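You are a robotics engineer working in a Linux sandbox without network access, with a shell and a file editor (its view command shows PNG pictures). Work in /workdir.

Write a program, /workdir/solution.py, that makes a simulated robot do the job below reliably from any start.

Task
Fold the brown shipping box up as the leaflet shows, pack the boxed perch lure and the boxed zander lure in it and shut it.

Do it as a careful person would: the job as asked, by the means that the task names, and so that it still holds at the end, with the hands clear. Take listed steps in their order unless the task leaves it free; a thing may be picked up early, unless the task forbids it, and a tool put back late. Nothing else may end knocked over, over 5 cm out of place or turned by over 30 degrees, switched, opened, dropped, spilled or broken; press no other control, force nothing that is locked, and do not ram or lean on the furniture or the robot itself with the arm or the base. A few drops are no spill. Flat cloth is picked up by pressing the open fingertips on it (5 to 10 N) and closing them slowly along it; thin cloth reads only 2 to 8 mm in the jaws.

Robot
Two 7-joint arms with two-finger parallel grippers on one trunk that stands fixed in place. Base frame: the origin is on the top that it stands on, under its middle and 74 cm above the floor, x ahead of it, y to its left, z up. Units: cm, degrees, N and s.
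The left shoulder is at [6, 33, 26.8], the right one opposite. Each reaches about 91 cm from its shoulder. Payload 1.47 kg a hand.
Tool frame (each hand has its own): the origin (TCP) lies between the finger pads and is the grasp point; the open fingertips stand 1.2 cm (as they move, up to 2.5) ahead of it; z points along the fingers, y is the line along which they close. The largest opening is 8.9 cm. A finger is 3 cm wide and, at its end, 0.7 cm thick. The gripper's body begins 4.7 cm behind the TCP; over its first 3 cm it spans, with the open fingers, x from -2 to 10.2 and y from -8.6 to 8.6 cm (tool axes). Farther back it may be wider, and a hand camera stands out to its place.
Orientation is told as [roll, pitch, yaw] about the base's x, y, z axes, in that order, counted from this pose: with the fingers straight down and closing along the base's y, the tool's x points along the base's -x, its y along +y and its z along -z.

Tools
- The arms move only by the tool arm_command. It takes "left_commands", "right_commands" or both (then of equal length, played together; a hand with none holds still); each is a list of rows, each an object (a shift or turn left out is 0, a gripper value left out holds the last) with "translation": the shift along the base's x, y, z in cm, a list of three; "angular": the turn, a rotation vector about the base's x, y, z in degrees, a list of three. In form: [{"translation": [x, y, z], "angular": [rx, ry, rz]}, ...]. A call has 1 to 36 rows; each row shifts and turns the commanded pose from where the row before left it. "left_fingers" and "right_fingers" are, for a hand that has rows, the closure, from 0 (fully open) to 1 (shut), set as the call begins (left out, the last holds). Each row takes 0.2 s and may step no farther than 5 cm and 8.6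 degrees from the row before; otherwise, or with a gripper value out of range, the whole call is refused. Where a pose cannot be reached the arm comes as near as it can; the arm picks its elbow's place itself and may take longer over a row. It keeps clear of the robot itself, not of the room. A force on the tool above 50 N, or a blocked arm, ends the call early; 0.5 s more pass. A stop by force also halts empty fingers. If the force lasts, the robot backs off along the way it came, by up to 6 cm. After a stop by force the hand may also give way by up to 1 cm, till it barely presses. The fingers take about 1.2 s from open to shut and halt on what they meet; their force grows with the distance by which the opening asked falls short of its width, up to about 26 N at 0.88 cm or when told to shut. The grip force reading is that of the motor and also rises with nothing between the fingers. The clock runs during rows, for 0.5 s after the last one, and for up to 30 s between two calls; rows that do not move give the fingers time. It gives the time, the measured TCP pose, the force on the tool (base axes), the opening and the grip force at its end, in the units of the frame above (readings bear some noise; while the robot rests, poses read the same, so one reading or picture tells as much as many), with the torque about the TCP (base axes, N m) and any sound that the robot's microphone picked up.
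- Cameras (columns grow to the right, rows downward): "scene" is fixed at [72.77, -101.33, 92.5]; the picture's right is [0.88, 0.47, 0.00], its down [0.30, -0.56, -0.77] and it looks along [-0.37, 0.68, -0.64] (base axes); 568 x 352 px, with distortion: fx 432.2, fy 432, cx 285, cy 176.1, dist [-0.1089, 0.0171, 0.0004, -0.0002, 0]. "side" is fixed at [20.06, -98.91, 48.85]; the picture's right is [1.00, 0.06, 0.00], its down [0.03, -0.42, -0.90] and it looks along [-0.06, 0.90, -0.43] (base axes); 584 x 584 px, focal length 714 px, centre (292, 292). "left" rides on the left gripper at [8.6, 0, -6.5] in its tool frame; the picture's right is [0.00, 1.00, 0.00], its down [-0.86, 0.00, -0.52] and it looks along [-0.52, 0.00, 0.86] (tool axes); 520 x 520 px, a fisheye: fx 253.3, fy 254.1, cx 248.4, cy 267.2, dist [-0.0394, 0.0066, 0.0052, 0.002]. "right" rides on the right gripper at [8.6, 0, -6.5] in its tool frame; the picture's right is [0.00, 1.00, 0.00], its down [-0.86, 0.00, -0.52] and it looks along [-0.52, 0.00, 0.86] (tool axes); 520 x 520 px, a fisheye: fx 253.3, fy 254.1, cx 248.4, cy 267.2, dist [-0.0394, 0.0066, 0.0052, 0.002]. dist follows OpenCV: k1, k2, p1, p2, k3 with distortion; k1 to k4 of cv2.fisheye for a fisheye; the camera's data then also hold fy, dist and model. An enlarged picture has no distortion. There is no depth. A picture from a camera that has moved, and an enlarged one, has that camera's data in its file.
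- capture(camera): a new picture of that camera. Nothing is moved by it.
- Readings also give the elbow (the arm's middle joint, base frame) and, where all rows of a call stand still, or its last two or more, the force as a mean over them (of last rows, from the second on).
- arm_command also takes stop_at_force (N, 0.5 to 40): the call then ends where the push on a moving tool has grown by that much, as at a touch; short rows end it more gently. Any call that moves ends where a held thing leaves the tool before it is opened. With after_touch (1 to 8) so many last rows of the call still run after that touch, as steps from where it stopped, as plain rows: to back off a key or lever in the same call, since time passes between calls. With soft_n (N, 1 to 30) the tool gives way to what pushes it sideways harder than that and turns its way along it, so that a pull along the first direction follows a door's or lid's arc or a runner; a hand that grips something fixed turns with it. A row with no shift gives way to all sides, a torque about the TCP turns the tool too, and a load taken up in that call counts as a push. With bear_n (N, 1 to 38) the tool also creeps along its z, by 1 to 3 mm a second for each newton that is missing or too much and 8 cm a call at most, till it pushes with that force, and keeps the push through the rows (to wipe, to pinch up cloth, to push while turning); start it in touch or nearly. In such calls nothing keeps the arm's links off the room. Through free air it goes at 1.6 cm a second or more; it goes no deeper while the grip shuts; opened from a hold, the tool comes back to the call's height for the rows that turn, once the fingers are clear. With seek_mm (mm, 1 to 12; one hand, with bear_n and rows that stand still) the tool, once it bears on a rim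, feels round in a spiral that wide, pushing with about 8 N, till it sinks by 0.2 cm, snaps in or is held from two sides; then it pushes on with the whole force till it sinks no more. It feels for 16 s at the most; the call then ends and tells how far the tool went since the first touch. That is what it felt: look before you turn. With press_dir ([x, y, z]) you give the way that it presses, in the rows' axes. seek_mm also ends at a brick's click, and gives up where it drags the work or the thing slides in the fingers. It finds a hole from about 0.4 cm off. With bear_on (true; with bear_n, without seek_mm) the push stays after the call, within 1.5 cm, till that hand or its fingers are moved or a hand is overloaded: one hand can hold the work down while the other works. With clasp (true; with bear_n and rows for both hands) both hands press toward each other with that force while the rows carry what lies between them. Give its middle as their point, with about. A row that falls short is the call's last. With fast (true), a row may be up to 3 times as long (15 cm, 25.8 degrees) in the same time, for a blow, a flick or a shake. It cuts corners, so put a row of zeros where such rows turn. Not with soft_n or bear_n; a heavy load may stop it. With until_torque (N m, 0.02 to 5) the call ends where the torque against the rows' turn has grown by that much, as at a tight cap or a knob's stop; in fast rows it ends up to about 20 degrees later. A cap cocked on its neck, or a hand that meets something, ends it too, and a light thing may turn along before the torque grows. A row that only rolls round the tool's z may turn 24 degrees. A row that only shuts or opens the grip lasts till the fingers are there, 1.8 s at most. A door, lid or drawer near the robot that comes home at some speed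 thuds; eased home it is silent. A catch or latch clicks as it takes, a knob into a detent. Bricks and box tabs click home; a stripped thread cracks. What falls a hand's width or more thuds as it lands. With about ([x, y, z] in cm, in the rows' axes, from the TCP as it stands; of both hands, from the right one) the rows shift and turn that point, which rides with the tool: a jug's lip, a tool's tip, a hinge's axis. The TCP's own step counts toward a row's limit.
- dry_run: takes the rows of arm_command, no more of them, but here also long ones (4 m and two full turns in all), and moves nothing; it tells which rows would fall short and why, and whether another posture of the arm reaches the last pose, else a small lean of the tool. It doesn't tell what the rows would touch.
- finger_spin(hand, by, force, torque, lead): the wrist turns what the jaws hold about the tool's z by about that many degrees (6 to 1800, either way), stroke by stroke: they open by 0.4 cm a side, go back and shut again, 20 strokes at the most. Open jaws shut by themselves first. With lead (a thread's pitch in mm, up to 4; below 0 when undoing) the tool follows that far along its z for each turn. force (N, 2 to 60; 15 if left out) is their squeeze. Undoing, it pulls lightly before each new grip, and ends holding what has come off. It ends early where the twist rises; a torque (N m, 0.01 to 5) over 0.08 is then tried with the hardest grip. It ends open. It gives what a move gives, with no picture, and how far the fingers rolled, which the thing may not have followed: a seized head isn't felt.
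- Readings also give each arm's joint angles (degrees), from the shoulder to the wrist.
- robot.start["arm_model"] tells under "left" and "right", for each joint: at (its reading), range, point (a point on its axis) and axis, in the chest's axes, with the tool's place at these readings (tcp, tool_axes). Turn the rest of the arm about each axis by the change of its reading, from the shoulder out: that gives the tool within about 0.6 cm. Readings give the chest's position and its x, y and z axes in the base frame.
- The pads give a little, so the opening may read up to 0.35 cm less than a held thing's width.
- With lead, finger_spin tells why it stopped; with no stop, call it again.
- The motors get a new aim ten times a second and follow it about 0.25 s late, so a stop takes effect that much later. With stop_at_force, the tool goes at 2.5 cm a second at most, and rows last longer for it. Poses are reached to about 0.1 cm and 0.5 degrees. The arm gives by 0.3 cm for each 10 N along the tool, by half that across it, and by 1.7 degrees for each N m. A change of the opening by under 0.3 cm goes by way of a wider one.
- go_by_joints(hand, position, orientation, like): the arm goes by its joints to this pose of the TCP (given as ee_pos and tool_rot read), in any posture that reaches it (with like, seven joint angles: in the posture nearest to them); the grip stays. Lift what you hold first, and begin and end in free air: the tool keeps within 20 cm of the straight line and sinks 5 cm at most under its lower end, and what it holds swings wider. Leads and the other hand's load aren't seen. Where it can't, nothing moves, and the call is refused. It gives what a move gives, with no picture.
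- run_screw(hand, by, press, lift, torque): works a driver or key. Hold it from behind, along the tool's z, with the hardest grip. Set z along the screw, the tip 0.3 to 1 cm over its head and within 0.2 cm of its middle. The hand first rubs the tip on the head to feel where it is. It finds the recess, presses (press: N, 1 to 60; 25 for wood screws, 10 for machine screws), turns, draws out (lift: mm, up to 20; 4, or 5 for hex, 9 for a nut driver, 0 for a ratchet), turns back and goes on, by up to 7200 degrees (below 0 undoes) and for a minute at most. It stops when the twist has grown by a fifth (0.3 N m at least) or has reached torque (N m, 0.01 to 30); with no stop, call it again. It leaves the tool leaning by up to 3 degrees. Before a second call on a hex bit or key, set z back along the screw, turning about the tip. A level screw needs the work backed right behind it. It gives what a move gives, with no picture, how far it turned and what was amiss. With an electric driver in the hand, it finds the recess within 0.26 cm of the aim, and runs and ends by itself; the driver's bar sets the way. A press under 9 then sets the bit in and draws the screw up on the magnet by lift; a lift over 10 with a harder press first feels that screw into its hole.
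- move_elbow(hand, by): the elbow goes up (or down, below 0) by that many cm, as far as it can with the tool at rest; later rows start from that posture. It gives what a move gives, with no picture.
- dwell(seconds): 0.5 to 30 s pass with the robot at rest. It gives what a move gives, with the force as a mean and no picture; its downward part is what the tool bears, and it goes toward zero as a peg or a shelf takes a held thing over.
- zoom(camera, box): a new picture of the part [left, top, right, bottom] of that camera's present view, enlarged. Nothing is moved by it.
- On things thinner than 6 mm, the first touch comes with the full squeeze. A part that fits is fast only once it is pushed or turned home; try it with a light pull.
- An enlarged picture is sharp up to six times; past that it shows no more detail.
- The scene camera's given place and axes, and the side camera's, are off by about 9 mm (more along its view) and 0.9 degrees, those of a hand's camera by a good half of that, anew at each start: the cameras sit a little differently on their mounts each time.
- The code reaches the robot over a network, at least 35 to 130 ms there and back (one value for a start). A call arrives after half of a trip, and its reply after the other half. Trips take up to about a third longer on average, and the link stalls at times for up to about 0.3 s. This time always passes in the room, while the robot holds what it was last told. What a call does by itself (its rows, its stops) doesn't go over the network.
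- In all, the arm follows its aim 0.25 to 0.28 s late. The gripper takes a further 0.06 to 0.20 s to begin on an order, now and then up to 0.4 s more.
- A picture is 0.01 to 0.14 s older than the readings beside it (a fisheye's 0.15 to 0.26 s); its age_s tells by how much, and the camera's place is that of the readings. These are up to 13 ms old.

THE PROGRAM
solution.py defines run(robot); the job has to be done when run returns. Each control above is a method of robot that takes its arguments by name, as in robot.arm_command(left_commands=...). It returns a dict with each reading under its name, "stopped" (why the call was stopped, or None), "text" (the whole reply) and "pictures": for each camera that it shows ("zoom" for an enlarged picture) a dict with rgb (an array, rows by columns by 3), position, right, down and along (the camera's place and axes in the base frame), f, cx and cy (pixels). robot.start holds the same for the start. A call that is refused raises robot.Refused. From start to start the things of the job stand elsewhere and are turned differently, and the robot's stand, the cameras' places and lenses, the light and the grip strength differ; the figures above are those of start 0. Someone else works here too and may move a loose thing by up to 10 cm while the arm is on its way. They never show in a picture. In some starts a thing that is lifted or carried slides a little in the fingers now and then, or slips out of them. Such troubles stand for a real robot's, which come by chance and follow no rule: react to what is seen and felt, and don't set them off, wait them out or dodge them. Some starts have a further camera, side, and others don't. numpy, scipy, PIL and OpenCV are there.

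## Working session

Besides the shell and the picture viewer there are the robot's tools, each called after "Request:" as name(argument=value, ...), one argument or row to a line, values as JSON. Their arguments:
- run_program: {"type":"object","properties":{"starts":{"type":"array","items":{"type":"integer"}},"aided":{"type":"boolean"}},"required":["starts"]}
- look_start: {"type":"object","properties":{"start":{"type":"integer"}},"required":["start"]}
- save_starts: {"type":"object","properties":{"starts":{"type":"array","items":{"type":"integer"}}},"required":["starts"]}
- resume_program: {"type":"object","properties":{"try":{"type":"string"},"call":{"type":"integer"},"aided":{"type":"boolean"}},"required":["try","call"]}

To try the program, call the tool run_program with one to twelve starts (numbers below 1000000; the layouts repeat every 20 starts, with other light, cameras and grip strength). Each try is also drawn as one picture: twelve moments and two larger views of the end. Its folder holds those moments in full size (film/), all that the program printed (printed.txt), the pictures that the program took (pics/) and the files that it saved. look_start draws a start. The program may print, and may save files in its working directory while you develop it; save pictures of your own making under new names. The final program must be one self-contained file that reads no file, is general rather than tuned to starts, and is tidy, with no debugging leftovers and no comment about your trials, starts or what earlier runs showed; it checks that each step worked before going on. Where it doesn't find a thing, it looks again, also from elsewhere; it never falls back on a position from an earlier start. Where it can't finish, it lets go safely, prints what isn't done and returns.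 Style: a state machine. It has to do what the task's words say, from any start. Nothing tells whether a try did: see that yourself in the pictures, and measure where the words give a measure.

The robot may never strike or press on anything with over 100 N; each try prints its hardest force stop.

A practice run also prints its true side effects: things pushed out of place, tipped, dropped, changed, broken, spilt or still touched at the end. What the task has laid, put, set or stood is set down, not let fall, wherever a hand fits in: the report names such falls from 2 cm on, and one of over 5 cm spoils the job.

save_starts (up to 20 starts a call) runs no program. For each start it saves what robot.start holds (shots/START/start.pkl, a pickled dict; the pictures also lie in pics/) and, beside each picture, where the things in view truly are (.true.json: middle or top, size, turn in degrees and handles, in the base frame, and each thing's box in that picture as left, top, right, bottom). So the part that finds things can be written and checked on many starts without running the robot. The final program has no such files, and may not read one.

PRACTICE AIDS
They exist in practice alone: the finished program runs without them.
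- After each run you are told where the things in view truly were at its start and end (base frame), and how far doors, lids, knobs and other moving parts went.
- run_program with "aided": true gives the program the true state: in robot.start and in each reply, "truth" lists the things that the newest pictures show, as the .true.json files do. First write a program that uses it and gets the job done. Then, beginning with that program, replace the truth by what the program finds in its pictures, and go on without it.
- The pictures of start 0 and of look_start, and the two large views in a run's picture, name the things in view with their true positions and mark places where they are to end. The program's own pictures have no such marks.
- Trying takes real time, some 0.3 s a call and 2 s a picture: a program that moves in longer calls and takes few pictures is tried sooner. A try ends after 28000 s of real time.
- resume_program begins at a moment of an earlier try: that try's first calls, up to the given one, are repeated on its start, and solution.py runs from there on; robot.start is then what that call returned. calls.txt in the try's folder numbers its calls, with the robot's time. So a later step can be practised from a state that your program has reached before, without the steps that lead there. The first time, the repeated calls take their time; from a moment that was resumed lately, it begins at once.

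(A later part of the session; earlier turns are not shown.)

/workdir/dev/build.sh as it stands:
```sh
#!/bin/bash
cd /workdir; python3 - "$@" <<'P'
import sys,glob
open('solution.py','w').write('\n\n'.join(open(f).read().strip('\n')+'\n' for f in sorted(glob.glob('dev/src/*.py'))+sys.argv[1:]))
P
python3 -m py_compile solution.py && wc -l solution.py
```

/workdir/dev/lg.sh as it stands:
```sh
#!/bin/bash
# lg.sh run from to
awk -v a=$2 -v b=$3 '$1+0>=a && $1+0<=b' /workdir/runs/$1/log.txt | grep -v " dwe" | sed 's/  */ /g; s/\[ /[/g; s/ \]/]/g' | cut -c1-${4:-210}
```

```bash
cd /workdir; dev/lg.sh 070_start97 108 134 200; echo; dev/lg.sh 070_start97 1 12 200;  grep -h -B1 -A1 "bear_n=6" runs/070_start8*/log.txt | head -24 | cut -c1-120; grep -h "PLAY\|track box" runs/070_start86/log.txt | head -20 | cut -c1-150
```

```text
108 228 go_ r* tip[-7. 0.1 12.1] F[-0.1 -0.9 0.5] o0.0 q[29 -9 2 142 14 46 93] dq2 
112 230 look13 [36.1 -3. 107.] rw=90 
112 230 track box moved [-0.1 0.1 0.2] error [0. -0.1 0.5] 0.0 quality 0.97 288 
113 231 arm l* tip[18.6 0. 10.] F[0.9 -0.6 -0.1] o0.0 r* tip[-7. -0.1 12.1] F[-0.3 0.8 -0.4] o0.0 
114 237 arm stop_at_force=6 r* tip[-5.3 -0.1 1.2] F[0.2 -0.9 -1.1] o0.0 
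115 239 arm stop_at_force=2 r* tip[-5.1 0. 0.6] F[0.9 -0.4 0.2] o0.0 (touch)
116 240 arm bear_n=6 r* tip[-5.1 0. 0.5] F[-0.5 2.2 7.2] o0.0 
117 242 arm bear_n=22 r* tip[-5.1 -0. 0.5] F[-1. 7. 21.9] o0.0 
119 243 look14 [36.2 -3. 107.] rw=90 
119 243 track box moved [0.1 0.1 0.3] error [0. 0. 0.7] 0.0 quality 0.95 121 
120 248 arm stop_at_force=6 l* tip[17.9 0. 0.6] F[0.3 0.7 -0.5] o0.0 r tip[-5.1 -0.1 0.5] F[-1.1 7.7 20.8] o0.0 
121 250 arm stop_at_force=2 l* tip[17.9 0. 0.] F[-0.1 0.3 -1.] o0.0 r tip[-5.1 -0.1 0.5] F[-1. 8.2 21.2] o0.0 (touch)
122 252 arm l* tip[17.2 -0.1 0.] F[3.8 -0.3 3.8] o0.0 r tip[-5.1 -0.1 0.5] F[-2. 7.6 21.2] o0.0 
123 254 arm l* tip[17.2 -0.1 0.] F[9.2 0.5 5.7] o0.0 r tip[-5.1 -0.1 0.5] F[-1.1 7.3 21.7] o0.0 
124 255 arm l* tip[17.2 -0.1 0.] F[10.2 1.6 7.4] o0.0 r tip[-5.1 -0.1 0.5] F[-1.7 6.8 20.5] o0.0 
125 256 arm l* tip[17.1 -0.1 0.] F[12.3 0.8 8.] o0.0 r tip[-5.1 -0.1 0.5] F[-2.1 6.6 21.] o0.0 
126 260 arm l* tip[16.2 -0.1 2.8] F[-0. 0.6 0.6] o0.0 stops so far: 1, the hardest at 50 N stopped in row 16 (right hand): the force on the tool passed its limit at 50 N (the readings are from after t
126 260 Setback: stopped in row 16 (right hand): the force on the tool passed its limit at 50 N (the readings are from after the stop); the commanded pose is now the measured one.
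128 264 arm l* tip[16.2 -0. 14.6] F[0. -0.5 -0.4] o0.0 
129 267 arm r* tip[-5.4 -0.4 14.6] F[-0.8 -0.6 0.5] o0.0 
132 268 look15 [36.6 -3.6 108.] rs=9 rw=90 
132 268 track box moved [0.3 -0.9 0.5] error [-0.1 -0.3 0.1] 0.0 quality 0.84 320 
132 268 measure rs 7/9 lead 71
132 268 Not done yet: raise the right side.
132 268 PLAY crease raise the right side [0] left .. at [36.5 -3.7 468.3] score 8.9 cpu 35
133 270 go_ l* tip[18.5 -0. 10.] F[-0.5 -0.3 0.5] o0.0 q[149 54 -113 152 53 68 104] dq2 
134 271 go_ r* tip[-7.1 0. 12.1] F[0.1 -0.1 -0.1] o0.0 q[28 -8 2 142 14 46 92] dq2 

 1 3 go_ l* tip[35.5 27.3 29.] F[-0.9 0.4 -0.2] o8.9 q[-2 -28 10 129 4 87 72] dq1 
 2 3 go_by_joints REFUSED it found no way there; nothing moved position=[33.0, 19.0, 31.4] orientation=[0.0, 0.0, 180.0] like=[10.1, -35.5, 12.7, 133.5, 7.4, 81.5, 19.4]
 2 3 Setback: the left arm cannot go there.
 4 8 go_ r* tip[32.9 -19. 30.2] F[-0.8 -0.2 -0.7] o8.9 q[-4 -38 22 133 14 83 13] dq2 
 5 10 go_ l* tip[33. 19. 30.2] F[-0.6 0.4 -1.] o8.9 q[-4 -38 23 133 14 83 12] dq1 
 8 11 look1 [18.7 4. 140.] 
 9 15 go_ r* tip[30.5 -15.2 30.1] F[0.5 0.2 -0.7] o8.9 q[-7 -21 22 123 25 100 -143] dq3 
 10 18 go_ l* tip[30.5 15.3 30.1] F[-0.3 1.1 0.2] o8.9 q[20 -19 -1 123 19 96 -136] dq1 
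 21    45 arm stop_at_force=2  r* tip[7.8 6.5 0.3] F[-0.2  0.1  0.9] o0.0  (touch)
 22    47 arm bear_n=6  r* tip[7.8 6.5 0.3] F[-2.5 -0.5  5.2] o0.0  
 23    49 arm bear_n=8  r* tip[7.9 6.5 0.3] F[-4.  -1.1  9.5] o0.0  
--
 37    72 arm stop_at_force=2  r* tip[ 3.6 13.3  0.3] F[0.8 0.5 1.6] o0.0  (touch)
 38    74 arm bear_n=6  r* tip[ 3.6 13.3  0.3] F[-0.8 -0.8  5.8] o0.0  
 39    76 arm bear_n=8  r* tip[ 3.6 13.3  0.3] F[-1.6  0.2  9. ] o0.0  
--
 54   100 arm stop_at_force=2  r* tip[-2.4 20.2  0.6] F[ 0.9 -0.3  1.2] o0.0  (touch)
 55   102 arm bear_n=6  r* tip[-2.4 20.2  0.6] F[-2.7 -0.9  6.2] o0.0  
 56   104 arm bear_n=26  r* tip[-2.4 20.1  0.6] F[-9.5 -3.8 26.4] o0.0  
--
 99   196 arm stop_at_force=2  r* tip[-5.  -0.1  0.5] F[0.9 0.5 0.9] o0.0  (touch)
100   197 arm bear_n=6  r* tip[-5.  -0.1  0.5] F[-0.1  1.3  6.3] o0.0  
101   199 arm bear_n=22  r* tip[-5.  -0.1  0.5] F[-1.1  8.9 21.1] o0.0  
--
129   255 arm stop_at_force=2  l* tip[ 5.  -0.1  0.6] F[-0.5  0.5  0.3] o0.0  (touch)
130   257 arm bear_n=6  l* tip[ 5.  -0.1  0.5] F[2.  1.6 5.5] o0.0  
131   259 arm bear_n=22  l* tip[ 4.9 -0.2  0.5] F[ 6.3  5.6 21.5] o0.0  
--
157   314 arm stop_at_force=2  l* tip[ 5.1 -0.2  0.6] F[0.5 0.9 0.8] o0.0  (touch)
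158   316 arm bear_n=6  l* tip[ 5.1 -0.2  0.6] F[1.3 1.  5.4] o0.0  
159   318 arm bear_n=22  l* tip[ 5.  -0.3  0.5] F[ 7.3  6.5 22.2] o0.0  
--
 11    18 PLAY drag_blank   right .. at [21.7 -6.3 73.3] score 7.8 cpu 8
 18    37 track box moved [-0.  -0.1 -0. ] error [-0.1 -0.1 -0.7] -0.0 quality 0.96 267 
 28    58 track box moved [-0.5  0.6 -7.3] error [-0.2 -0.1  0.1] -0.0 quality 0.95 298 
 28    58 PLAY drag_blank   right .. at [32.5 -8.4 66.1] score 9.4 cpu 10
 34    64 track box moved [ 0.  -0.1  0.1] error [-0.1 -0.2  0.2] -0.0 quality 0.97 309 
 44    82 track box moved [-0.1 -0.2 -3.7] error [-0.2 -0.1 -0.6] -0.0 quality 0.98 345 
 44    82 PLAY crease crease the right wing [1] left .. at [38.9 -9.2 62.4] score 5.2 cpu 11
 51    92 track box moved [ 0.   0.1 -0. ] error [-0.2 -0.  -0.6] -0.0 quality 0.97 210 
 58   105 track box moved [ 0.1  0.1 -0. ] error [-0.2 -0.1 -0.7] -0.0 quality 0.92 88 
 73   143 track box moved [0.  0.  0.1] error [-0.2 -0.1 -0.5] -0.0 quality 0.96 232 
 73   143 PLAY slide_box   right .. at [38.9 -9.1 62.5] score 8.9 cpu 22
 80   162 track box moved [-0.1 -0.1 -0.2] error [-0.3 -0.1 -0.7] -0.0 quality 0.96 265 
 89   177 track box moved [-0.2 -0.1 -0.4] error [-0.2 -0.1 -0.3] -0.0 quality 0.97 282 
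 89   177 PLAY crease raise the right side [0] left .. at [38.8 -9.1 95.7] score 8.2 cpu 23
 96   187 track box moved [0.1 0.2 0.1] error [-0.1  0.  -0.1] -0.0 quality 0.97 291 
103   200 track box moved [0.2 0.1 0.3] error [-0.   0.1  0.1] -0.0 quality 0.95 110 
120   242 track box moved [ 0.1 -0.1  0.5] error [-0.1  0.  -0.5] -0.0 quality 0.93 334 
120   242 PLAY crease raise the left side [0] right .. at [39.  -9.1 96.7] score 8.8 cpu 25
126   247 track box moved [ 0.1 -0.  -0.1] error [-0.1  0.  -0.4] -0.0 quality 0.94 275 
133   260 track box moved [ 0.1 -0.1  0. ] error [-0.1 -0.  -0.3] -0.0 quality 0.95 116 
```

```bash
cd /workdir; dev/build.sh; cp solution.py tmp/bak/final071.py; grep -c "" solution.py; grep -n "truth\|open(\|pickle" solution.py | head; tail -3 solution.py
```

```text
2204 solution.py
2204
405:    def open(self, widths):
2102:                self.hands.open({hand: self.hands.opening(hand) + 2})
2167:                self.hands.open({hand: min(width, self.hands.opening(hand)) for hand, width in widths.items()})
2170:                return self.hands.open(widths)

def run(robot):
    Job(robot).run()
```

Request:
run_program(
  starts=[1000,1001,1002,1003,1004,1005,1006,1007,1008,1009,1010,1011],
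  aided=false,
)

```text
start 1000: the program ran to its end; ended at 1013 s after 492 calls; force stops 0; side effects: lure box on the floor; picture: runs/071_start1000/film.png
truly, at the start (base frame, cm): brown shipping box middle [17.8, -16.6, 0.2], turned 180.0 degrees; boxed perch lure middle [24.7, 21.2, 1.9], turned 1.0 degrees; brown shipping box inside top [17.8, -16.7, 0.3], turned 180.0 degrees; boxed zander lure middle [24.5, 29.8, 1.9], turned 1.0 degrees; brown shipping box left side middle [30.2, -16.6, 0.2], turned to -0.0 degrees (shut 90.0, open 0.0); brown shipping box left front ear middle [30.3, -7.3, 0.2], turned to -0.0 degrees (shut 90.0, open 0.0); order board middle [24.6, 29.0, 0.6], turned 1.0 degrees; brown shipping box left back ear middle [30.2, -25.9, 0.2], turned to 0.0 degrees (shut 90.0, open 0.0); boxed roach lure middle [24.4, 38.4, 1.9], turned 1.0 degrees; brown shipping box front wall middle [17.8, -6.8, 0.2], turned to -0.0 degrees (shut 90.0, open 0.0); brown shipping box left lid wing middle [28.9, -35.8, 0.2], turned to 0.0 degrees (shut 90.0, open 0.0); brown shipping box wall top middle [17.8, -3.5, 0.2], turned to 0.0 degrees (shut 90.0, open 0.0); brown shipping box inner wall middle [17.8, -0.1, 0.2], turned to 0.0 degrees (shut 90.0, open 0.0); brown shipping box back wall middle [17.8, -26.3, 0.2], turned to -0.0 degrees (shut 90.0, open 0.0); brown shipping box lid middle [17.7, -35.5, 0.2], turned to -0.0 degrees (shut 90.0, open 0.0)
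truly, at the end (base frame, cm): brown shipping box middle [49.4, 6.3, -73.4], turned -63.0 degrees; boxed perch lure middle [24.7, 21.2, 1.9], turned 1.0 degrees; brown shipping box inside top [49.6, 6.4, -73.3], turned -63.0 degrees; boxed zander lure middle [24.5, 29.8, 1.9], turned 1.0 degrees; order board middle [24.6, 29.0, 0.6], turned 1.0 degrees; boxed roach lure middle [24.4, 38.4, 1.9], turned 1.0 degrees
truly, parts that move: brown shipping box left side turns from 90 (shut) to 0 (open) degrees: -0 at the start, -0 to 147.1 on the way, 88 at the end; brown shipping box left front ear turns from 90 (shut) to 0 (open) degrees: -0 at the start, -27.9 to 150.1 on the way, 89.9 at the end; brown shipping box left back ear turns from 90 (shut) to 0 (open) degrees: 0 at the start, -27.9 to 153.1 on the way, 87.2 at the end; brown shipping box front wall turns from 90 (shut) to 0 (open) degrees: -0 at the start, -0 to 90.5 on the way, 90.3 at the end; brown shipping box left lid wing turns from 90 (shut) to 0 (open) degrees: 0 at the start, 0 to 8.4 on the way, 4.4 at the end; brown shipping box wall top turns from 90 (shut) to 0 (open) degrees: 0 at the start, -0.1 to 69.2 on the way, 61.6 at the end; brown shipping box inner wall turns from 90 (shut) to 0 (open) degrees: 0 at the start, 0 to 120.2 on the way, 118.1 at the end; brown shipping box back wall turns from 90 (shut) to 0 (open) degrees: -0 at the start, -13.5 to 1.4 on the way, -13.5 at the end
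Done: raise the left side.
Done: raise the right side.
Done: fold the left front ear in.
Done: fold the right front ear in.
Done: fold the right back ear in.
Done: fold the left back ear in.
Done: roll the front wall over.
Not done yet: lock the front wall.
Not done yet: lock the front wall.
Setback: the jaws did not close on what they should.
Not done yet: lock the front wall.
Cannot go on: the box is nowhere to be seen.
Not done: lock the front wall; crease the right wing; crease the left wing; crease the flap; raise the back wall; pack the perch lure; pack the zander lure; shut the lid.

start 1001: the program ran to its end; ended at 1117 s after 541 calls; force stops 0; side effects: none; picture: runs/071_start1001/film.png
truly, at the start (base frame, cm): brown shipping box middle [24.9, -8.4, 0.2], turned 80.0 degrees; boxed perch lure middle [29.8, 30.1, 1.9], turned 174.0 degrees; brown shipping box inside top [24.7, -8.4, 0.3], turned 80.0 degrees; boxed zander lure middle [28.9, 21.6, 1.9], turned 174.0 degrees; brown shipping box inner wall middle [41.1, -11.3, 0.2], turned to -0.0 degrees (shut 90.0, open 0.0); brown shipping box wall top middle [37.8, -10.7, 0.2], turned to -0.0 degrees (shut 90.0, open 0.0); brown shipping box front wall middle [34.5, -10.1, 0.2], turned to -0.0 degrees (shut 90.0, open 0.0); order board middle [29.0, 22.4, 0.6], turned 174.0 degrees; brown shipping box left front ear middle [31.8, -22.3, 0.2], turned to -0.0 degrees (shut 90.0, open 0.0); boxed roach lure middle [28.0, 13.0, 1.9], turned 174.0 degrees; brown shipping box right front ear middle [36.2, 2.2, 0.2], turned to -0.0 degrees (shut 90.0, open 0.0); brown shipping box left side middle [22.7, -20.6, 0.2], turned to -0.0 degrees (shut 90.0, open 0.0); brown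 shipping box right side middle [27.1, 3.9, 0.2], turned to -0.0 degrees (shut 90.0, open 0.0); brown shipping box back wall middle [15.3, -6.6, 0.2], turned to -0.0 degrees (shut 90.0, open 0.0); brown shipping box left back ear middle [13.6, -19.0, 0.2], turned to 0.0 degrees (shut 90.0, open 0.0); brown shipping box right back ear middle [18.0, 5.5, 0.2], turned to 0.0 degrees (shut 90.0, open 0.0)
truly, at the end (base frame, cm): brown shipping box middle [42.1, -8.6, 0.2], turned 170.0 degrees; boxed perch lure middle [42.4, -6.4, 1.3], turned 170.0 degrees; brown shipping box inside top [42.1, -8.8, 0.3], turned 170.0 degrees; boxed zander lure middle [41.5, -12.1, 1.3], turned -10.0 degrees; brown shipping box wall top middle [43.2, -2.4, 6.3], turned to 81.4 degrees (shut 90.0, open 0.0); brown shipping box lid middle [42.0, -9.3, 6.3], turned to 91.2 degrees (shut 90.0, open 0.0); brown shipping box lid flap middle [43.1, -3.2, 3.8], turned to 88.5 degrees (shut 90.0, open 0.0); brown shipping box inner wall middle [43.2, -2.7, 3.3], turned to 97.8 degrees (shut 90.0, open 0.0); brown shipping box front wall middle [43.3, -2.0, 3.2], turned to 89.6 degrees (shut 90.0, open 0.0); brown shipping box right front ear middle [36.9, -1.2, 3.2], turned to 89.6 degrees (shut 90.0, open 0.0); brown shipping box left front ear middle [49.6, -3.5, 3.2], turned to 89.6 degrees (shut 90.0, open 0.0); brown shipping box back wall middle [40.9, -15.3, 3.2], turned to 87.9 degrees (shut 90.0, open 0.0); brown shipping box left back ear middle [47.4, -16.0, 3.2], turned to 89.5 degrees (shut 90.0, open 0.0); brown shipping box right back ear middle [34.6, -13.7, 3.2], turned to 89.5 degrees (shut 90.0, open 0.0); brown shipping box right lid wing middle [33.3, -7.4, 4.1], turned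 to 92.4 degrees (shut 90.0, open 0.0); brown shipping box left lid wing middle [50.8, -10.6, 4.1], turned to 90.7 degrees (shut 90.0, open 0.0)
truly, parts that move: brown shipping box inner wall turns from 90 (shut) to 0 (open) degrees: -0 at the start, -0 to 109.4 on the way, 97.8 at the end; brown shipping box wall top turns from 90 (shut) to 0 (open) degrees: -0 at the start, -0 to 98.2 on the way, 81.4 at the end; brown shipping box front wall turns from 90 (shut) to 0 (open) degrees: -0 at the start, -0.1 to 90.4 on the way, 89.6 at the end; brown shipping box left front ear turns from 90 (shut) to 0 (open) degrees: -0 at the start, -54.6 to 152.6 on the way, 89.6 at the end; brown shipping box right front ear turns from 90 (shut) to 0 (open) degrees: -0 at the start, -40.5 to 152.3 on the way, 89.6 at the end; brown shipping box left side turns from 90 (shut) to 0 (open) degrees: -0 at the start, -0 to 153.9 on the way, 89.7 at the end; brown shipping box right side turns from 90 (shut) to 0 (open) degrees: -0 at the start, -0 to 150.1 on the way, 90.1 at the end; brown shipping box back wall turns from 90 (shut) to 0 (open) degrees: -0 at the start, -1.2 to 90.4 on the way, 87.9 at the end
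Done: raise the left side.
Done: raise the right side.
Done: fold the right back ear in.
Done: fold the left back ear in.
Done: fold the left front ear in.
Done: fold the right front ear in.
Done: roll the front wall over.
Done: lock the front wall.
Done: crease the right wing.
Done: crease the left wing.
Done: crease the flap.
Done: raise the back wall.
Done: pack the perch lure.
Done: pack the zander lure.
Done: shut the lid.
The box is folded, packed and shut.

start 1002: the program ran to its end; ended at 1153 s after 575 calls; force stops 0; side effects: none; picture: runs/071_start1002/film.png
truly, at the start (base frame, cm): brown shipping box middle [21.5, -2.6, 0.2], turned 113.0 degrees; boxed perch lure middle [18.7, 31.3, 1.9], turned -89.0 degrees; brown shipping box inside top [21.3, -2.7, 0.3], turned 113.0 degrees; boxed zander lure middle [27.3, 31.3, 1.9], turned -89.0 degrees; brown shipping box inner wall middle [36.6, 3.9, 0.2], turned to 0.0 degrees (shut 90.0, open 0.0); brown shipping box wall top middle [33.5, 2.6, 0.2], turned to 0.0 degrees (shut 90.0, open 0.0); brown shipping box front wall middle [30.4, 1.2, 0.2], turned to -0.0 degrees (shut 90.0, open 0.0); brown shipping box left front ear middle [34.9, -10.4, 0.2], turned to -0.0 degrees (shut 90.0, open 0.0); brown shipping box right front ear middle [25.1, 12.5, 0.2], turned to -0.0 degrees (shut 90.0, open 0.0); boxed roach lure middle [35.9, 31.4, 1.9], turned -89.0 degrees; brown shipping box left side middle [26.4, -14.1, 0.2], turned to -0.0 degrees (shut 90.0, open 0.0); order board middle [26.5, 31.3, 0.6], turned -89.0 degrees; brown shipping box right side middle [16.6, 8.8, 0.2], turned to -0.0 degrees (shut 90.0, open 0.0); brown shipping box back wall middle [12.6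, -6.5, 0.2], turned to -0.0 degrees (shut 90.0, open 0.0); brown shipping box left back ear middle [17.9, -17.7, 0.2], turned to 0.0 degrees (shut 90.0, open 0.0)
truly, at the end (base frame, cm): brown shipping box middle [36.4, -2.7, 0.2], turned -176.0 degrees; boxed perch lure middle [36.3, -0.3, 1.3], turned 4.0 degrees; brown shipping box inside top [36.4, -2.8, 0.3], turned -176.0 degrees; boxed zander lure middle [36.7, -6.4, 1.3], turned -176.0 degrees; brown shipping box wall top middle [35.9, 3.7, 6.3], turned to 82.3 degrees (shut 90.0, open 0.0); brown shipping box lid middle [36.4, -3.4, 6.3], turned to 91.3 degrees (shut 90.0, open 0.0); brown shipping box lid flap middle [36.0, 2.8, 3.8], turned to 88.5 degrees (shut 90.0, open 0.0); brown shipping box inner wall middle [36.0, 3.3, 3.3], turned to 96.9 degrees (shut 90.0, open 0.0); brown shipping box front wall middle [35.9, 4.0, 3.2], turned to 89.6 degrees (shut 90.0, open 0.0); brown shipping box left front ear middle [42.4, 4.1, 3.2], turned to 89.6 degrees (shut 90.0, open 0.0); brown shipping box right front ear middle [29.5, 3.2, 3.2], turned to 89.6 degrees (shut 90.0, open 0.0); brown shipping box back wall middle [36.8, -9.4, 3.2], turned to 87.9 degrees (shut 90.0, open 0.0); brown shipping box left back ear middle [43.3, -8.5, 3.2], turned to 89.5 degrees (shut 90.0, open 0.0); brown shipping box right back ear middle [30.4, -9.5, 3.2], turned to 89.5 degrees (shut 90.0, open 0.0); brown shipping box left lid wing middle [45.3, -2.4, 4.1], turned to 89.5 degrees (shut 90.0, open 0.0); brown shipping box left side middle [45.8, -2.0, 3.2], turned to 89.7 degrees (shut 90.0, open 0.0)
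truly, parts that move: brown shipping box inner wall turns from 90 (shut) to 0 (open) degrees: 0 at the start, 0 to 108.7 on the way, 96.9 at the end; brown shipping box wall top turns from 90 (shut) to 0 (open) degrees: 0 at the start, 0 to 98.1 on the way, 82.3 at the end; brown shipping box front wall turns from 90 (shut) to 0 (open) degrees: -0 at the start, -0 to 90.4 on the way, 89.6 at the end; brown shipping box left front ear turns from 90 (shut) to 0 (open) degrees: -0 at the start, -57.2 to 151.9 on the way, 89.6 at the end; brown shipping box right front ear turns from 90 (shut) to 0 (open) degrees: -0 at the start, -52.6 to 153.1 on the way, 89.6 at the end; brown shipping box left side turns from 90 (shut) to 0 (open) degrees: -0 at the start, -0 to 154.7 on the way, 89.7 at the end; brown shipping box right side turns from 90 (shut) to 0 (open) degrees: -0 at the start, -0 to 153.3 on the way, 90.2 at the end; brown shipping box back wall turns from 90 (shut) to 0 (open) degrees: -0 at the start, -0.3 to 90.5 on the way, 87.9 at the end
Done: raise the left side.
Done: raise the right side.
Done: fold the right front ear in.
Done: fold the left front ear in.
Done: fold the left back ear in.
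Done: fold the right back ear in.
Done: roll the front wall over.
Done: lock the front wall.
Done: crease the flap.
Done: crease the right wing.
Done: crease the left wing.
Done: raise the back wall.
Setback: the left arm cannot go there.
Done: pack the perch lure.
Done: pack the zander lure.
Done: shut the lid.
The box is folded, packed and shut.

start 1003: the program ran to its end; ended at 1305 s after 654 calls; force stops 0; side effects: none; picture: runs/071_start1003/film.png
truly, at the start (base frame, cm): brown shipping box middle [23.5, -15.1, 0.2], turned 160.0 degrees; boxed perch lure middle [27.2, 36.1, 1.9], turned 164.0 degrees; brown shipping box inside top [23.5, -15.2, 0.3], turned 160.0 degrees; boxed zander lure middle [24.8, 27.9, 1.9], turned 164.0 degrees; order board middle [25.0, 28.6, 0.6], turned 164.0 degrees; boxed roach lure middle [22.3, 19.6, 1.9], turned 164.0 degrees; brown shipping box left front ear middle [38.4, -10.6, 0.2], turned to -0.0 degrees (shut 90.0, open 0.0); brown shipping box inner wall middle [29.1, 0.4, 0.2], turned to 0.0 degrees (shut 90.0, open 0.0); brown shipping box wall top middle [28.0, -2.7, 0.2], turned to 0.0 degrees (shut 90.0, open 0.0); brown shipping box front wall middle [26.8, -5.9, 0.2], turned to -0.0 degrees (shut 90.0, open 0.0); brown shipping box left side middle [35.2, -19.3, 0.2], turned to -0.0 degrees (shut 90.0, open 0.0); brown shipping box right front ear middle [14.9, -2.1, 0.2], turned to -0.0 degrees (shut 90.0, open 0.0); brown shipping box left back ear middle [32.1, -28.0, 0.2], turned to 0.0 degrees (shut 90.0, open 0.0); brown shipping box back wall middle [20.2, -24.2, 0.2], turned to -0.0 degrees (shut 90.0, open 0.0); brown shipping box right side middle [11.8, -10.9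, 0.2], turned to -0.0 degrees (shut 90.0, open 0.0)
truly, at the end (base frame, cm): brown shipping box middle [33.1, -2.6, 0.2], turned -169.0 degrees; boxed perch lure middle [32.5, 0.0, 1.3], turned -169.0 degrees; brown shipping box inside top [33.1, -2.7, 0.3], turned -169.0 degrees; boxed zander lure middle [33.7, -6.1, 1.3], turned -169.0 degrees; brown shipping box wall top middle [31.9, 3.7, 6.3], turned to 81.9 degrees (shut 90.0, open 0.0); brown shipping box lid middle [33.2, -3.3, 6.3], turned to 91.3 degrees (shut 90.0, open 0.0); brown shipping box lid flap middle [32.1, 2.9, 3.8], turned to 88.5 degrees (shut 90.0, open 0.0); brown shipping box inner wall middle [32.0, 3.3, 3.3], turned to 97.3 degrees (shut 90.0, open 0.0); brown shipping box front wall middle [31.9, 4.0, 3.2], turned to 89.6 degrees (shut 90.0, open 0.0); brown shipping box right front ear middle [25.5, 2.5, 3.2], turned to 89.6 degrees (shut 90.0, open 0.0); brown shipping box back wall middle [34.4, -9.2, 3.2], turned to 87.9 degrees (shut 90.0, open 0.0); brown shipping box left front ear middle [38.3, 4.9, 3.2], turned to 89.6 degrees (shut 90.0, open 0.0); brown shipping box right back ear middle [27.9, -10.0, 3.2], turned to 89.5 degrees (shut 90.0, open 0.0); brown shipping box left back ear middle [40.6, -7.6, 3.2], turned to 89.5 degrees (shut 90.0, open 0.0); brown shipping box left lid wing middle [41.9, -1.3, 4.1], turned to 90.5 degrees (shut 90.0, open 0.0); brown shipping box right side middle [23.8, -4.3, 3.2], turned to 89.2 degrees (shut 90.0, open 0.0)
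truly, parts that move: brown shipping box left front ear turns from 90 (shut) to 0 (open) degrees: -0 at the start, -31.9 to 151.7 on the way, 89.6 at the end; brown shipping box inner wall turns from 90 (shut) to 0 (open) degrees: 0 at the start, 0 to 110.1 on the way, 97.3 at the end; brown shipping box wall top turns from 90 (shut) to 0 (open) degrees: 0 at the start, 0 to 97.7 on the way, 81.9 at the end; brown shipping box front wall turns from 90 (shut) to 0 (open) degrees: -0 at the start, -0 to 90.5 on the way, 89.6 at the end; brown shipping box left side turns from 90 (shut) to 0 (open) degrees: -0 at the start, -0 to 148.1 on the way, 89.9 at the end; brown shipping box right front ear turns from 90 (shut) to 0 (open) degrees: -0 at the start, -38.9 to 152.4 on the way, 89.6 at the end; brown shipping box left back ear turns from 90 (shut) to 0 (open) degrees: 0 at the start, -31.8 to 149.9 on the way, 89.5 at the end; brown shipping box back wall turns from 90 (shut) to 0 (open) degrees: -0 at the start, -0.4 to 90.4 on the way, 87.9 at the end
Done: raise the left side.
Done: raise the right side.
Done: fold the right front ear in.
Done: fold the left front ear in.
Done: fold the left back ear in.
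Done: fold the right back ear in.
Done: roll the front wall over.
Done: lock the front wall.
Done: crease the right wing.
Done: crease the flap.
Done: crease the left wing.
Done: raise the back wall.
Setback: stopped in row 6 (left hand): the held thing left the tool; the commanded pose is now the measured one.
Done: pack the perch lure.
Setback: stopped in row 6 (right hand): the held thing left the tool; the commanded pose is now the measured one.
Setback: stopped in row 6 (right hand): the held thing left the tool; the commanded pose is now the measured one.
Done: pack the zander lure.
Done: shut the lid.
The box is folded, packed and shut.

start 1004: the program ran to its end; ended at 868 s after 421 calls; force stops 1, the hardest at 69 N; side effects: none; picture: runs/071_start1004/film.png
truly, at the start (base frame, cm): brown shipping box middle [28.8, -12.2, 0.2], turned 90.0 degrees; boxed perch lure middle [20.7, 21.9, 1.9], turned -90.0 degrees; brown shipping box inside top [28.6, -12.2, 0.3], turned 90.0 degrees; boxed zander lure middle [29.3, 22.0, 1.9], turned -90.0 degrees; brown shipping box front wall middle [38.5, -12.3, 0.2], turned to -0.0 degrees (shut 90.0, open 0.0); boxed roach lure middle [37.9, 22.0, 1.9], turned -90.0 degrees; brown shipping box wall top middle [41.9, -12.3, 0.2], turned to -0.0 degrees (shut 90.0, open 0.0); brown shipping box inner wall middle [45.2, -12.4, 0.2], turned to -0.0 degrees (shut 90.0, open 0.0); brown shipping box right front ear middle [38.1, 0.1, 0.2], turned to -0.0 degrees (shut 90.0, open 0.0); brown shipping box left front ear middle [37.9, -24.8, 0.2], turned to -0.0 degrees (shut 90.0, open 0.0); brown shipping box right side middle [28.9, 0.2, 0.2], turned to -0.0 degrees (shut 90.0, open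 0.0); order board middle [28.5, 22.0, 0.6], turned -90.0 degrees; brown shipping box left side middle [28.7, -24.7, 0.2], turned to -0.0 degrees (shut 90.0, open 0.0); brown shipping box back wall middle [19.0, -12.1, 0.2], turned to -0.0 degrees (shut 90.0, open 0.0); brown shipping box right back ear middle [19.6, 0.3, 0.2], turned to 0.0 degrees (shut 90.0, open 0.0); brown shipping box left back ear middle [19.4, -24.6, 0.2], turned to 0.0 degrees (shut 90.0, open 0.0)
truly, at the end (base frame, cm): brown shipping box middle [75.7, 7.2, -67.1], turned -128.0 degrees; boxed perch lure middle [20.7, 21.9, 1.9], turned -90.0 degrees; brown shipping box inside top [75.6, 7.3, -67.3], turned -128.0 degrees; boxed zander lure middle [29.3, 22.0, 1.9], turned -90.0 degrees; boxed roach lure middle [37.9, 22.0, 1.9], turned -90.0 degrees; order board middle [28.5, 22.0, 0.6], turned -90.0 degrees
truly, parts that move: brown shipping box front wall turns from 90 (shut) to 0 (open) degrees: -0 at the start, -0.1 to 90.4 on the way, 90.3 at the end; brown shipping box wall top turns from 90 (shut) to 0 (open) degrees: -0 at the start, -0 to 71 on the way, 63.1 at the end; brown shipping box inner wall turns from 90 (shut) to 0 (open) degrees: -0 at the start, -0 to 119.6 on the way, 116.7 at the end; brown shipping box right front ear turns from 90 (shut) to 0 (open) degrees: -0 at the start, -48.4 to 152.7 on the way, 89.8 at the end; brown shipping box left front ear turns from 90 (shut) to 0 (open) degrees: -0 at the start, -57.4 to 149.2 on the way, 89.8 at the end; brown shipping box right side turns from 90 (shut) to 0 (open) degrees: -0 at the start, -0 to 152.2 on the way, 89.1 at the end; brown shipping box left side turns from 90 (shut) to 0 (open) degrees: -0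 at the start, -0 to 154.8 on the way, 89.2 at the end; brown shipping box back wall turns from 90 (shut) to 0 (open) degrees: -0 at the start, -9.8 to 1.1 on the way, -3.5 at the end
Done: raise the right side.
Done: raise the left side.
Done: fold the right front ear in.
Done: fold the left front ear in.
Done: fold the left back ear in.
Done: fold the right back ear in.
Done: roll the front wall over.
Setback: the jaws did not close on what they should.
Not done yet: lock the front wall.
Done: roll the front wall over.
Setback: the right or left arm cannot go there.
Not done yet: lock the front wall.
Setback: the right arm ran into something.
Not done yet: lock the front wall.
Setback: stopped (left hand): the held thing left the tool; the commanded pose is now the measured one.
Not done yet: lock the front wall.
Cannot go on: there is no place for the box where the arms can do the next step.
Not done: roll the front wall over; lock the front wall; crease the right wing; crease the left wing; crease the flap; raise the back wall; pack the perch lure; pack the zander lure; shut the lid.

start 1005: the program ran to its end; ended at 1260 s after 637 calls; force stops 0; side effects: none; picture: runs/071_start1005/film.png
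truly, at the start (base frame, cm): brown shipping box middle [9.3, -15.2, 0.2], turned -4.0 degrees; boxed perch lure middle [10.5, -51.1, 1.9], turned -87.0 degrees; boxed zander lure middle [19.1, -50.7, 1.9], turned -87.0 degrees; shipping box leaflet middle [52.6, -19.8, 13.3], turned -91.0 degrees; order board middle [18.3, -50.7, 0.6], turned -87.0 degrees; brown shipping box right lid wing middle [21.7, 3.3, 0.2], turned to 0.0 degrees (shut 90.0, open 0.0); brown shipping box right back ear middle [22.3, -6.8, 0.2], turned to 0.0 degrees (shut 90.0, open 0.0); boxed roach lure middle [27.7, -50.2, 1.9], turned -87.0 degrees; brown shipping box right side middle [21.8, -16.0, 0.2], turned to -0.0 degrees (shut 90.0, open 0.0)
truly, at the end (base frame, cm): brown shipping box middle [29.7, -2.7, 0.2], turned 177.0 degrees; boxed perch lure middle [30.0, -0.4, 1.3], turned 176.0 degrees; brown shipping box inside top [29.7, -2.9, 0.3], turned 177.0 degrees; boxed zander lure middle [29.6, -6.4, 1.3], turned -3.0 degrees; brown shipping box wall top middle [30.1, 3.6, 6.3], turned to 81.9 degrees (shut 90.0, open 0.0); brown shipping box lid middle [29.7, -3.4, 6.3], turned to 91.5 degrees (shut 90.0, open 0.0); brown shipping box lid flap middle [30.0, 2.8, 3.8], turned to 88.4 degrees (shut 90.0, open 0.0); brown shipping box inner wall middle [30.0, 3.3, 3.3], turned to 97.4 degrees (shut 90.0, open 0.0); brown shipping box front wall middle [30.1, 4.0, 3.2], turned to 89.6 degrees (shut 90.0, open 0.0); brown shipping box left front ear middle [36.5, 3.3, 3.2], turned to 89.6 degrees (shut 90.0, open 0.0); brown shipping box back wall middle [29.3, -9.5, 3.2], turned to 87.9 degrees (shut 90.0, open 0.0); brown shipping box right front ear middle [23.6, 4.0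, 3.2], turned to 89.6 degrees (shut 90.0, open 0.0); brown shipping box left back ear middle [35.8, -9.4, 3.2], turned to 89.5 degrees (shut 90.0, open 0.0); brown shipping box right back ear middle [22.9, -8.6, 3.2], turned to 89.5 degrees (shut 90.0, open 0.0); brown shipping box left lid wing middle [38.6, -3.6, 4.1], turned to 89.5 degrees (shut 90.0, open 0.0); brown shipping box right lid wing middle [20.8, -2.5, 4.1], turned to 91.5 degrees (shut 90.0, open 0.0)
truly, parts that move: brown shipping box right lid wing turns from 90 (shut) to 0 (open) degrees: 0 at the start, 0 to 159.4 on the way, 91.5 at the end; brown shipping box right back ear turns from 90 (shut) to 0 (open) degrees: 0 at the start, -25 to 147.9 on the way, 89.5 at the end; brown shipping box right side turns from 90 (shut) to 0 (open) degrees: -0 at the start, -0 to 145.6 on the way, 89.6 at the end; brown shipping box lid flap turns from 90 (shut) to 0 (open) degrees: -0 at the start, -0 to 130.1 on the way, 88.4 at the end; brown shipping box lid turns from 90 (shut) to 0 (open) degrees: -0 at the start, -4.9 to 91.5 on the way, 91.5 at the end; brown shipping box right front ear turns from 90 (shut) to 0 (open) degrees: -0 at the start, -25 to 149.6 on the way, 89.6 at the end; brown shipping box front wall turns from 90 (shut) to 0 (open) degrees: -0 at the start, -0.1 to 90.4 on the way, 89.6 at the end; brown shipping box wall top turns from 90 (shut) to 0 (open) degrees: 0 at the start, 0 to 98.1 on the way, 81.9 at the end
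Done: raise the right side.
Done: raise the left side.
Done: fold the left back ear in.
Done: fold the left front ear in.
Done: fold the right back ear in.
Done: fold the right front ear in.
Done: roll the front wall over.
Done: lock the front wall.
Done: crease the left wing.
Done: crease the flap.
Done: crease the right wing.
Done: raise the back wall.
Done: pack the perch lure.
Done: pack the zander lure.
Done: shut the lid.
The box is folded, packed and shut.

start 1006: the program ran to its end; ended at 1099 s after 545 calls; force stops 0; side effects: none; picture: runs/071_start1006/film.png
truly, at the start (base frame, cm): brown shipping box middle [21.8, -6.3, 0.2], turned 74.0 degrees; boxed perch lure middle [36.9, 29.0, 1.9], turned 91.0 degrees; brown shipping box inside top [21.7, -6.2, 0.3], turned 74.0 degrees; boxed zander lure middle [28.3, 28.9, 1.9], turned 91.0 degrees; brown shipping box inner wall middle [37.6, -10.9, 0.2], turned to -0.0 degrees (shut 90.0, open 0.0); brown shipping box right front ear middle [34.2, 3.1, 0.2], turned to -0.0 degrees (shut 90.0, open 0.0); brown shipping box wall top middle [34.4, -10.0, 0.2], turned to -0.0 degrees (shut 90.0, open 0.0); brown shipping box front wall middle [31.2, -9.0, 0.2], turned to -0.0 degrees (shut 90.0, open 0.0); order board middle [29.1, 28.9, 0.6], turned 91.0 degrees; brown shipping box right side middle [25.4, 5.7, 0.2], turned to -0.0 degrees (shut 90.0, open 0.0); boxed roach lure middle [19.7, 28.7, 1.9], turned 91.0 degrees; brown shipping box left front ear middle [27.2, -20.8, 0.2], turned to -0.0 degrees (shut 90.0, open 0.0); brown shipping box right back ear middle [16.5, 8.3, 0.2], turned to 0.0 degrees (shut 90.0, open 0.0); brown shipping box left side middle [18.3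, -18.2, 0.2], turned to -0.0 degrees (shut 90.0, open 0.0); brown shipping box back wall middle [12.5, -3.5, 0.2], turned to -0.0 degrees (shut 90.0, open 0.0)
truly, at the end (base frame, cm): brown shipping box middle [35.9, -5.5, 0.2], turned -177.0 degrees; boxed perch lure middle [35.9, -3.1, 1.3], turned -177.0 degrees; brown shipping box inside top [35.9, -5.7, 0.3], turned -177.0 degrees; boxed zander lure middle [36.0, -9.0, 1.3], turned 3.0 degrees; brown shipping box wall top middle [35.6, 0.8, 6.3], turned to 81.3 degrees (shut 90.0, open 0.0); brown shipping box lid middle [35.9, -6.2, 6.3], turned to 91.3 degrees (shut 90.0, open 0.0); brown shipping box lid flap middle [35.6, 0.0, 3.8], turned to 88.5 degrees (shut 90.0, open 0.0); brown shipping box inner wall middle [35.6, 0.5, 3.3], turned to 98.0 degrees (shut 90.0, open 0.0); brown shipping box front wall middle [35.5, 1.2, 3.2], turned to 89.6 degrees (shut 90.0, open 0.0); brown shipping box left front ear middle [42.0, 1.2, 3.2], turned to 89.6 degrees (shut 90.0, open 0.0); brown shipping box right front ear middle [29.1, 0.5, 3.2], turned to 89.6 degrees (shut 90.0, open 0.0); brown shipping box back wall middle [36.3, -12.3, 3.2], turned to 87.9 degrees (shut 90.0, open 0.0); brown shipping box left back ear middle [42.7, -11.5, 3.2], turned to 89.5 degrees (shut 90.0, open 0.0); brown shipping box right back ear middle [29.8, -12.2, 3.2], turned to 89.5 degrees (shut 90.0, open 0.0); brown shipping box left lid wing middle [44.8, -5.4, 4.1], turned to 90.5 degrees (shut 90.0, open 0.0); brown shipping box right lid wing middle [27.1, -6.3, 4.1], turned to 91.7 degrees (shut 90.0, open 0.0)
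truly, parts that move: brown shipping box inner wall turns from 90 (shut) to 0 (open) degrees: -0 at the start, -0 to 109.7 on the way, 98 at the end; brown shipping box right front ear turns from 90 (shut) to 0 (open) degrees: -0 at the start, -51 to 152.1 on the way, 89.6 at the end; brown shipping box wall top turns from 90 (shut) to 0 (open) degrees: -0 at the start, -0 to 98.2 on the way, 81.3 at the end; brown shipping box front wall turns from 90 (shut) to 0 (open) degrees: -0 at the start, -0.2 to 90.4 on the way, 89.6 at the end; brown shipping box right side turns from 90 (shut) to 0 (open) degrees: -0 at the start, -0 to 152.9 on the way, 89.6 at the end; brown shipping box left front ear turns from 90 (shut) to 0 (open) degrees: -0 at the start, -60.8 to 151.2 on the way, 89.6 at the end; brown shipping box right back ear turns from 90 (shut) to 0 (open) degrees: 0 at the start, -50.9 to 147.7 on the way, 89.5 at the end; brown shipping box left side turns from 90 (shut) to 0 (open) degrees: -0 at the start, -0 to 155.8 on the way, 89.9 at the end
Done: raise the right side.
Done: raise the left side.
Done: fold the left front ear in.
Done: fold the right front ear in.
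Done: fold the right back ear in.
Done: fold the left back ear in.
Done: roll the front wall over.
Done: lock the front wall.
Done: crease the right wing.
Done: crease the left wing.
Done: crease the flap.
Done: raise the back wall.
Done: pack the perch lure.
Done: pack the zander lure.
Done: shut the lid.
The box is folded, packed and shut.

start 1007: the program ran to its end; ended at 1118 s after 568 calls; force stops 0; side effects: none; picture: runs/071_start1007/film.png
truly, at the start (base frame, cm): brown shipping box middle [20.7, -6.1, 0.2], turned 74.0 degrees; boxed perch lure middle [19.2, 26.2, 1.9], turned -93.0 degrees; brown shipping box inside top [20.5, -6.1, 0.3], turned 74.0 degrees; boxed zander lure middle [27.8, 25.8, 1.9], turned -93.0 degrees; boxed roach lure middle [36.4, 25.4, 1.9], turned -93.0 degrees; brown shipping box inner wall middle [36.4, -10.8, 0.2], turned to -0.0 degrees (shut 90.0, open 0.0); brown shipping box right front ear middle [33.1, 3.2, 0.2], turned to -0.0 degrees (shut 90.0, open 0.0); brown shipping box wall top middle [33.2, -9.8, 0.2], turned to -0.0 degrees (shut 90.0, open 0.0); order board middle [27.0, 25.8, 0.6], turned -93.0 degrees; brown shipping box front wall middle [30.0, -8.9, 0.2], turned to -0.0 degrees (shut 90.0, open 0.0); brown shipping box right side middle [24.2, 5.8, 0.2], turned to -0.0 degrees (shut 90.0, open 0.0); brown shipping box left front ear middle [26.0, -20.7, 0.2], turned to -0.0 degrees (shut 90.0, open 0.0); brown shipping box right back ear middle [15.3, 8.5, 0.2], turned to 0.0 degrees (shut 90.0, open 0.0)
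truly, at the end (base frame, cm): brown shipping box middle [35.9, -5.6, 0.2], turned -176.0 degrees; boxed perch lure middle [35.8, -3.2, 1.3], turned 3.0 degrees; brown shipping box inside top [36.0, -5.8, 0.3], turned -176.0 degrees; boxed zander lure middle [36.1, -9.1, 1.3], turned -176.0 degrees; brown shipping box wall top middle [35.5, 0.7, 6.3], turned to 83.5 degrees (shut 90.0, open 0.0); brown shipping box lid middle [36.0, -6.3, 6.3], turned to 91.3 degrees (shut 90.0, open 0.0); brown shipping box lid flap middle [35.6, -0.1, 3.8], turned to 88.5 degrees (shut 90.0, open 0.0); brown shipping box inner wall middle [35.6, 0.4, 3.3], turned to 95.8 degrees (shut 90.0, open 0.0); brown shipping box front wall middle [35.5, 1.1, 3.2], turned to 89.6 degrees (shut 90.0, open 0.0); brown shipping box right front ear middle [29.1, 0.3, 3.2], turned to 89.6 degrees (shut 90.0, open 0.0); brown shipping box left front ear middle [42.0, 1.1, 3.2], turned to 89.6 degrees (shut 90.0, open 0.0); brown shipping box back wall middle [36.4, -12.4, 3.2], turned to 87.9 degrees (shut 90.0, open 0.0); brown shipping box right back ear middle [29.9, -12.3, 3.2], turned to 89.6 degrees (shut 90.0, open 0.0); brown shipping box left back ear middle [42.8, -11.5, 3.2], turned to 89.5 degrees (shut 90.0, open 0.0); brown shipping box right lid wing middle [27.2, -6.5, 4.1], turned to 93.1 degrees (shut 90.0, open 0.0); brown shipping box left lid wing middle [44.9, -5.4, 4.1], turned to 90.5 degrees (shut 90.0, open 0.0)
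truly, parts that move: brown shipping box inner wall turns from 90 (shut) to 0 (open) degrees: -0 at the start, -0 to 109.3 on the way, 95.8 at the end; brown shipping box right front ear turns from 90 (shut) to 0 (open) degrees: -0 at the start, -39.2 to 152.4 on the way, 89.6 at the end; brown shipping box wall top turns from 90 (shut) to 0 (open) degrees: -0 at the start, -0 to 98 on the way, 83.5 at the end; brown shipping box front wall turns from 90 (shut) to 0 (open) degrees: -0 at the start, -0.1 to 90.4 on the way, 89.6 at the end; brown shipping box right side turns from 90 (shut) to 0 (open) degrees: -0 at the start, -0 to 149.8 on the way, 89.2 at the end; brown shipping box left front ear turns from 90 (shut) to 0 (open) degrees: -0 at the start, -49.6 to 150.8 on the way, 89.6 at the end; brown shipping box right back ear turns from 90 (shut) to 0 (open) degrees: 0 at the start, -39.1 to 149.7 on the way, 89.6 at the end; brown shipping box right lid wing turns from 90 (shut) to 0 (open) degrees: 0 at the start, 0 to 162.2 on the way, 93.1 at the end
Done: raise the right side.
Done: raise the left side.
Done: fold the left front ear in.
Done: fold the right front ear in.
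Done: fold the left back ear in.
Done: fold the right back ear in.
Done: roll the front wall over.
Done: lock the front wall.
Done: crease the flap.
Done: crease the right wing.
Done: crease the left wing.
Done: raise the back wall.
Done: pack the perch lure.
Done: pack the zander lure.
Done: shut the lid.
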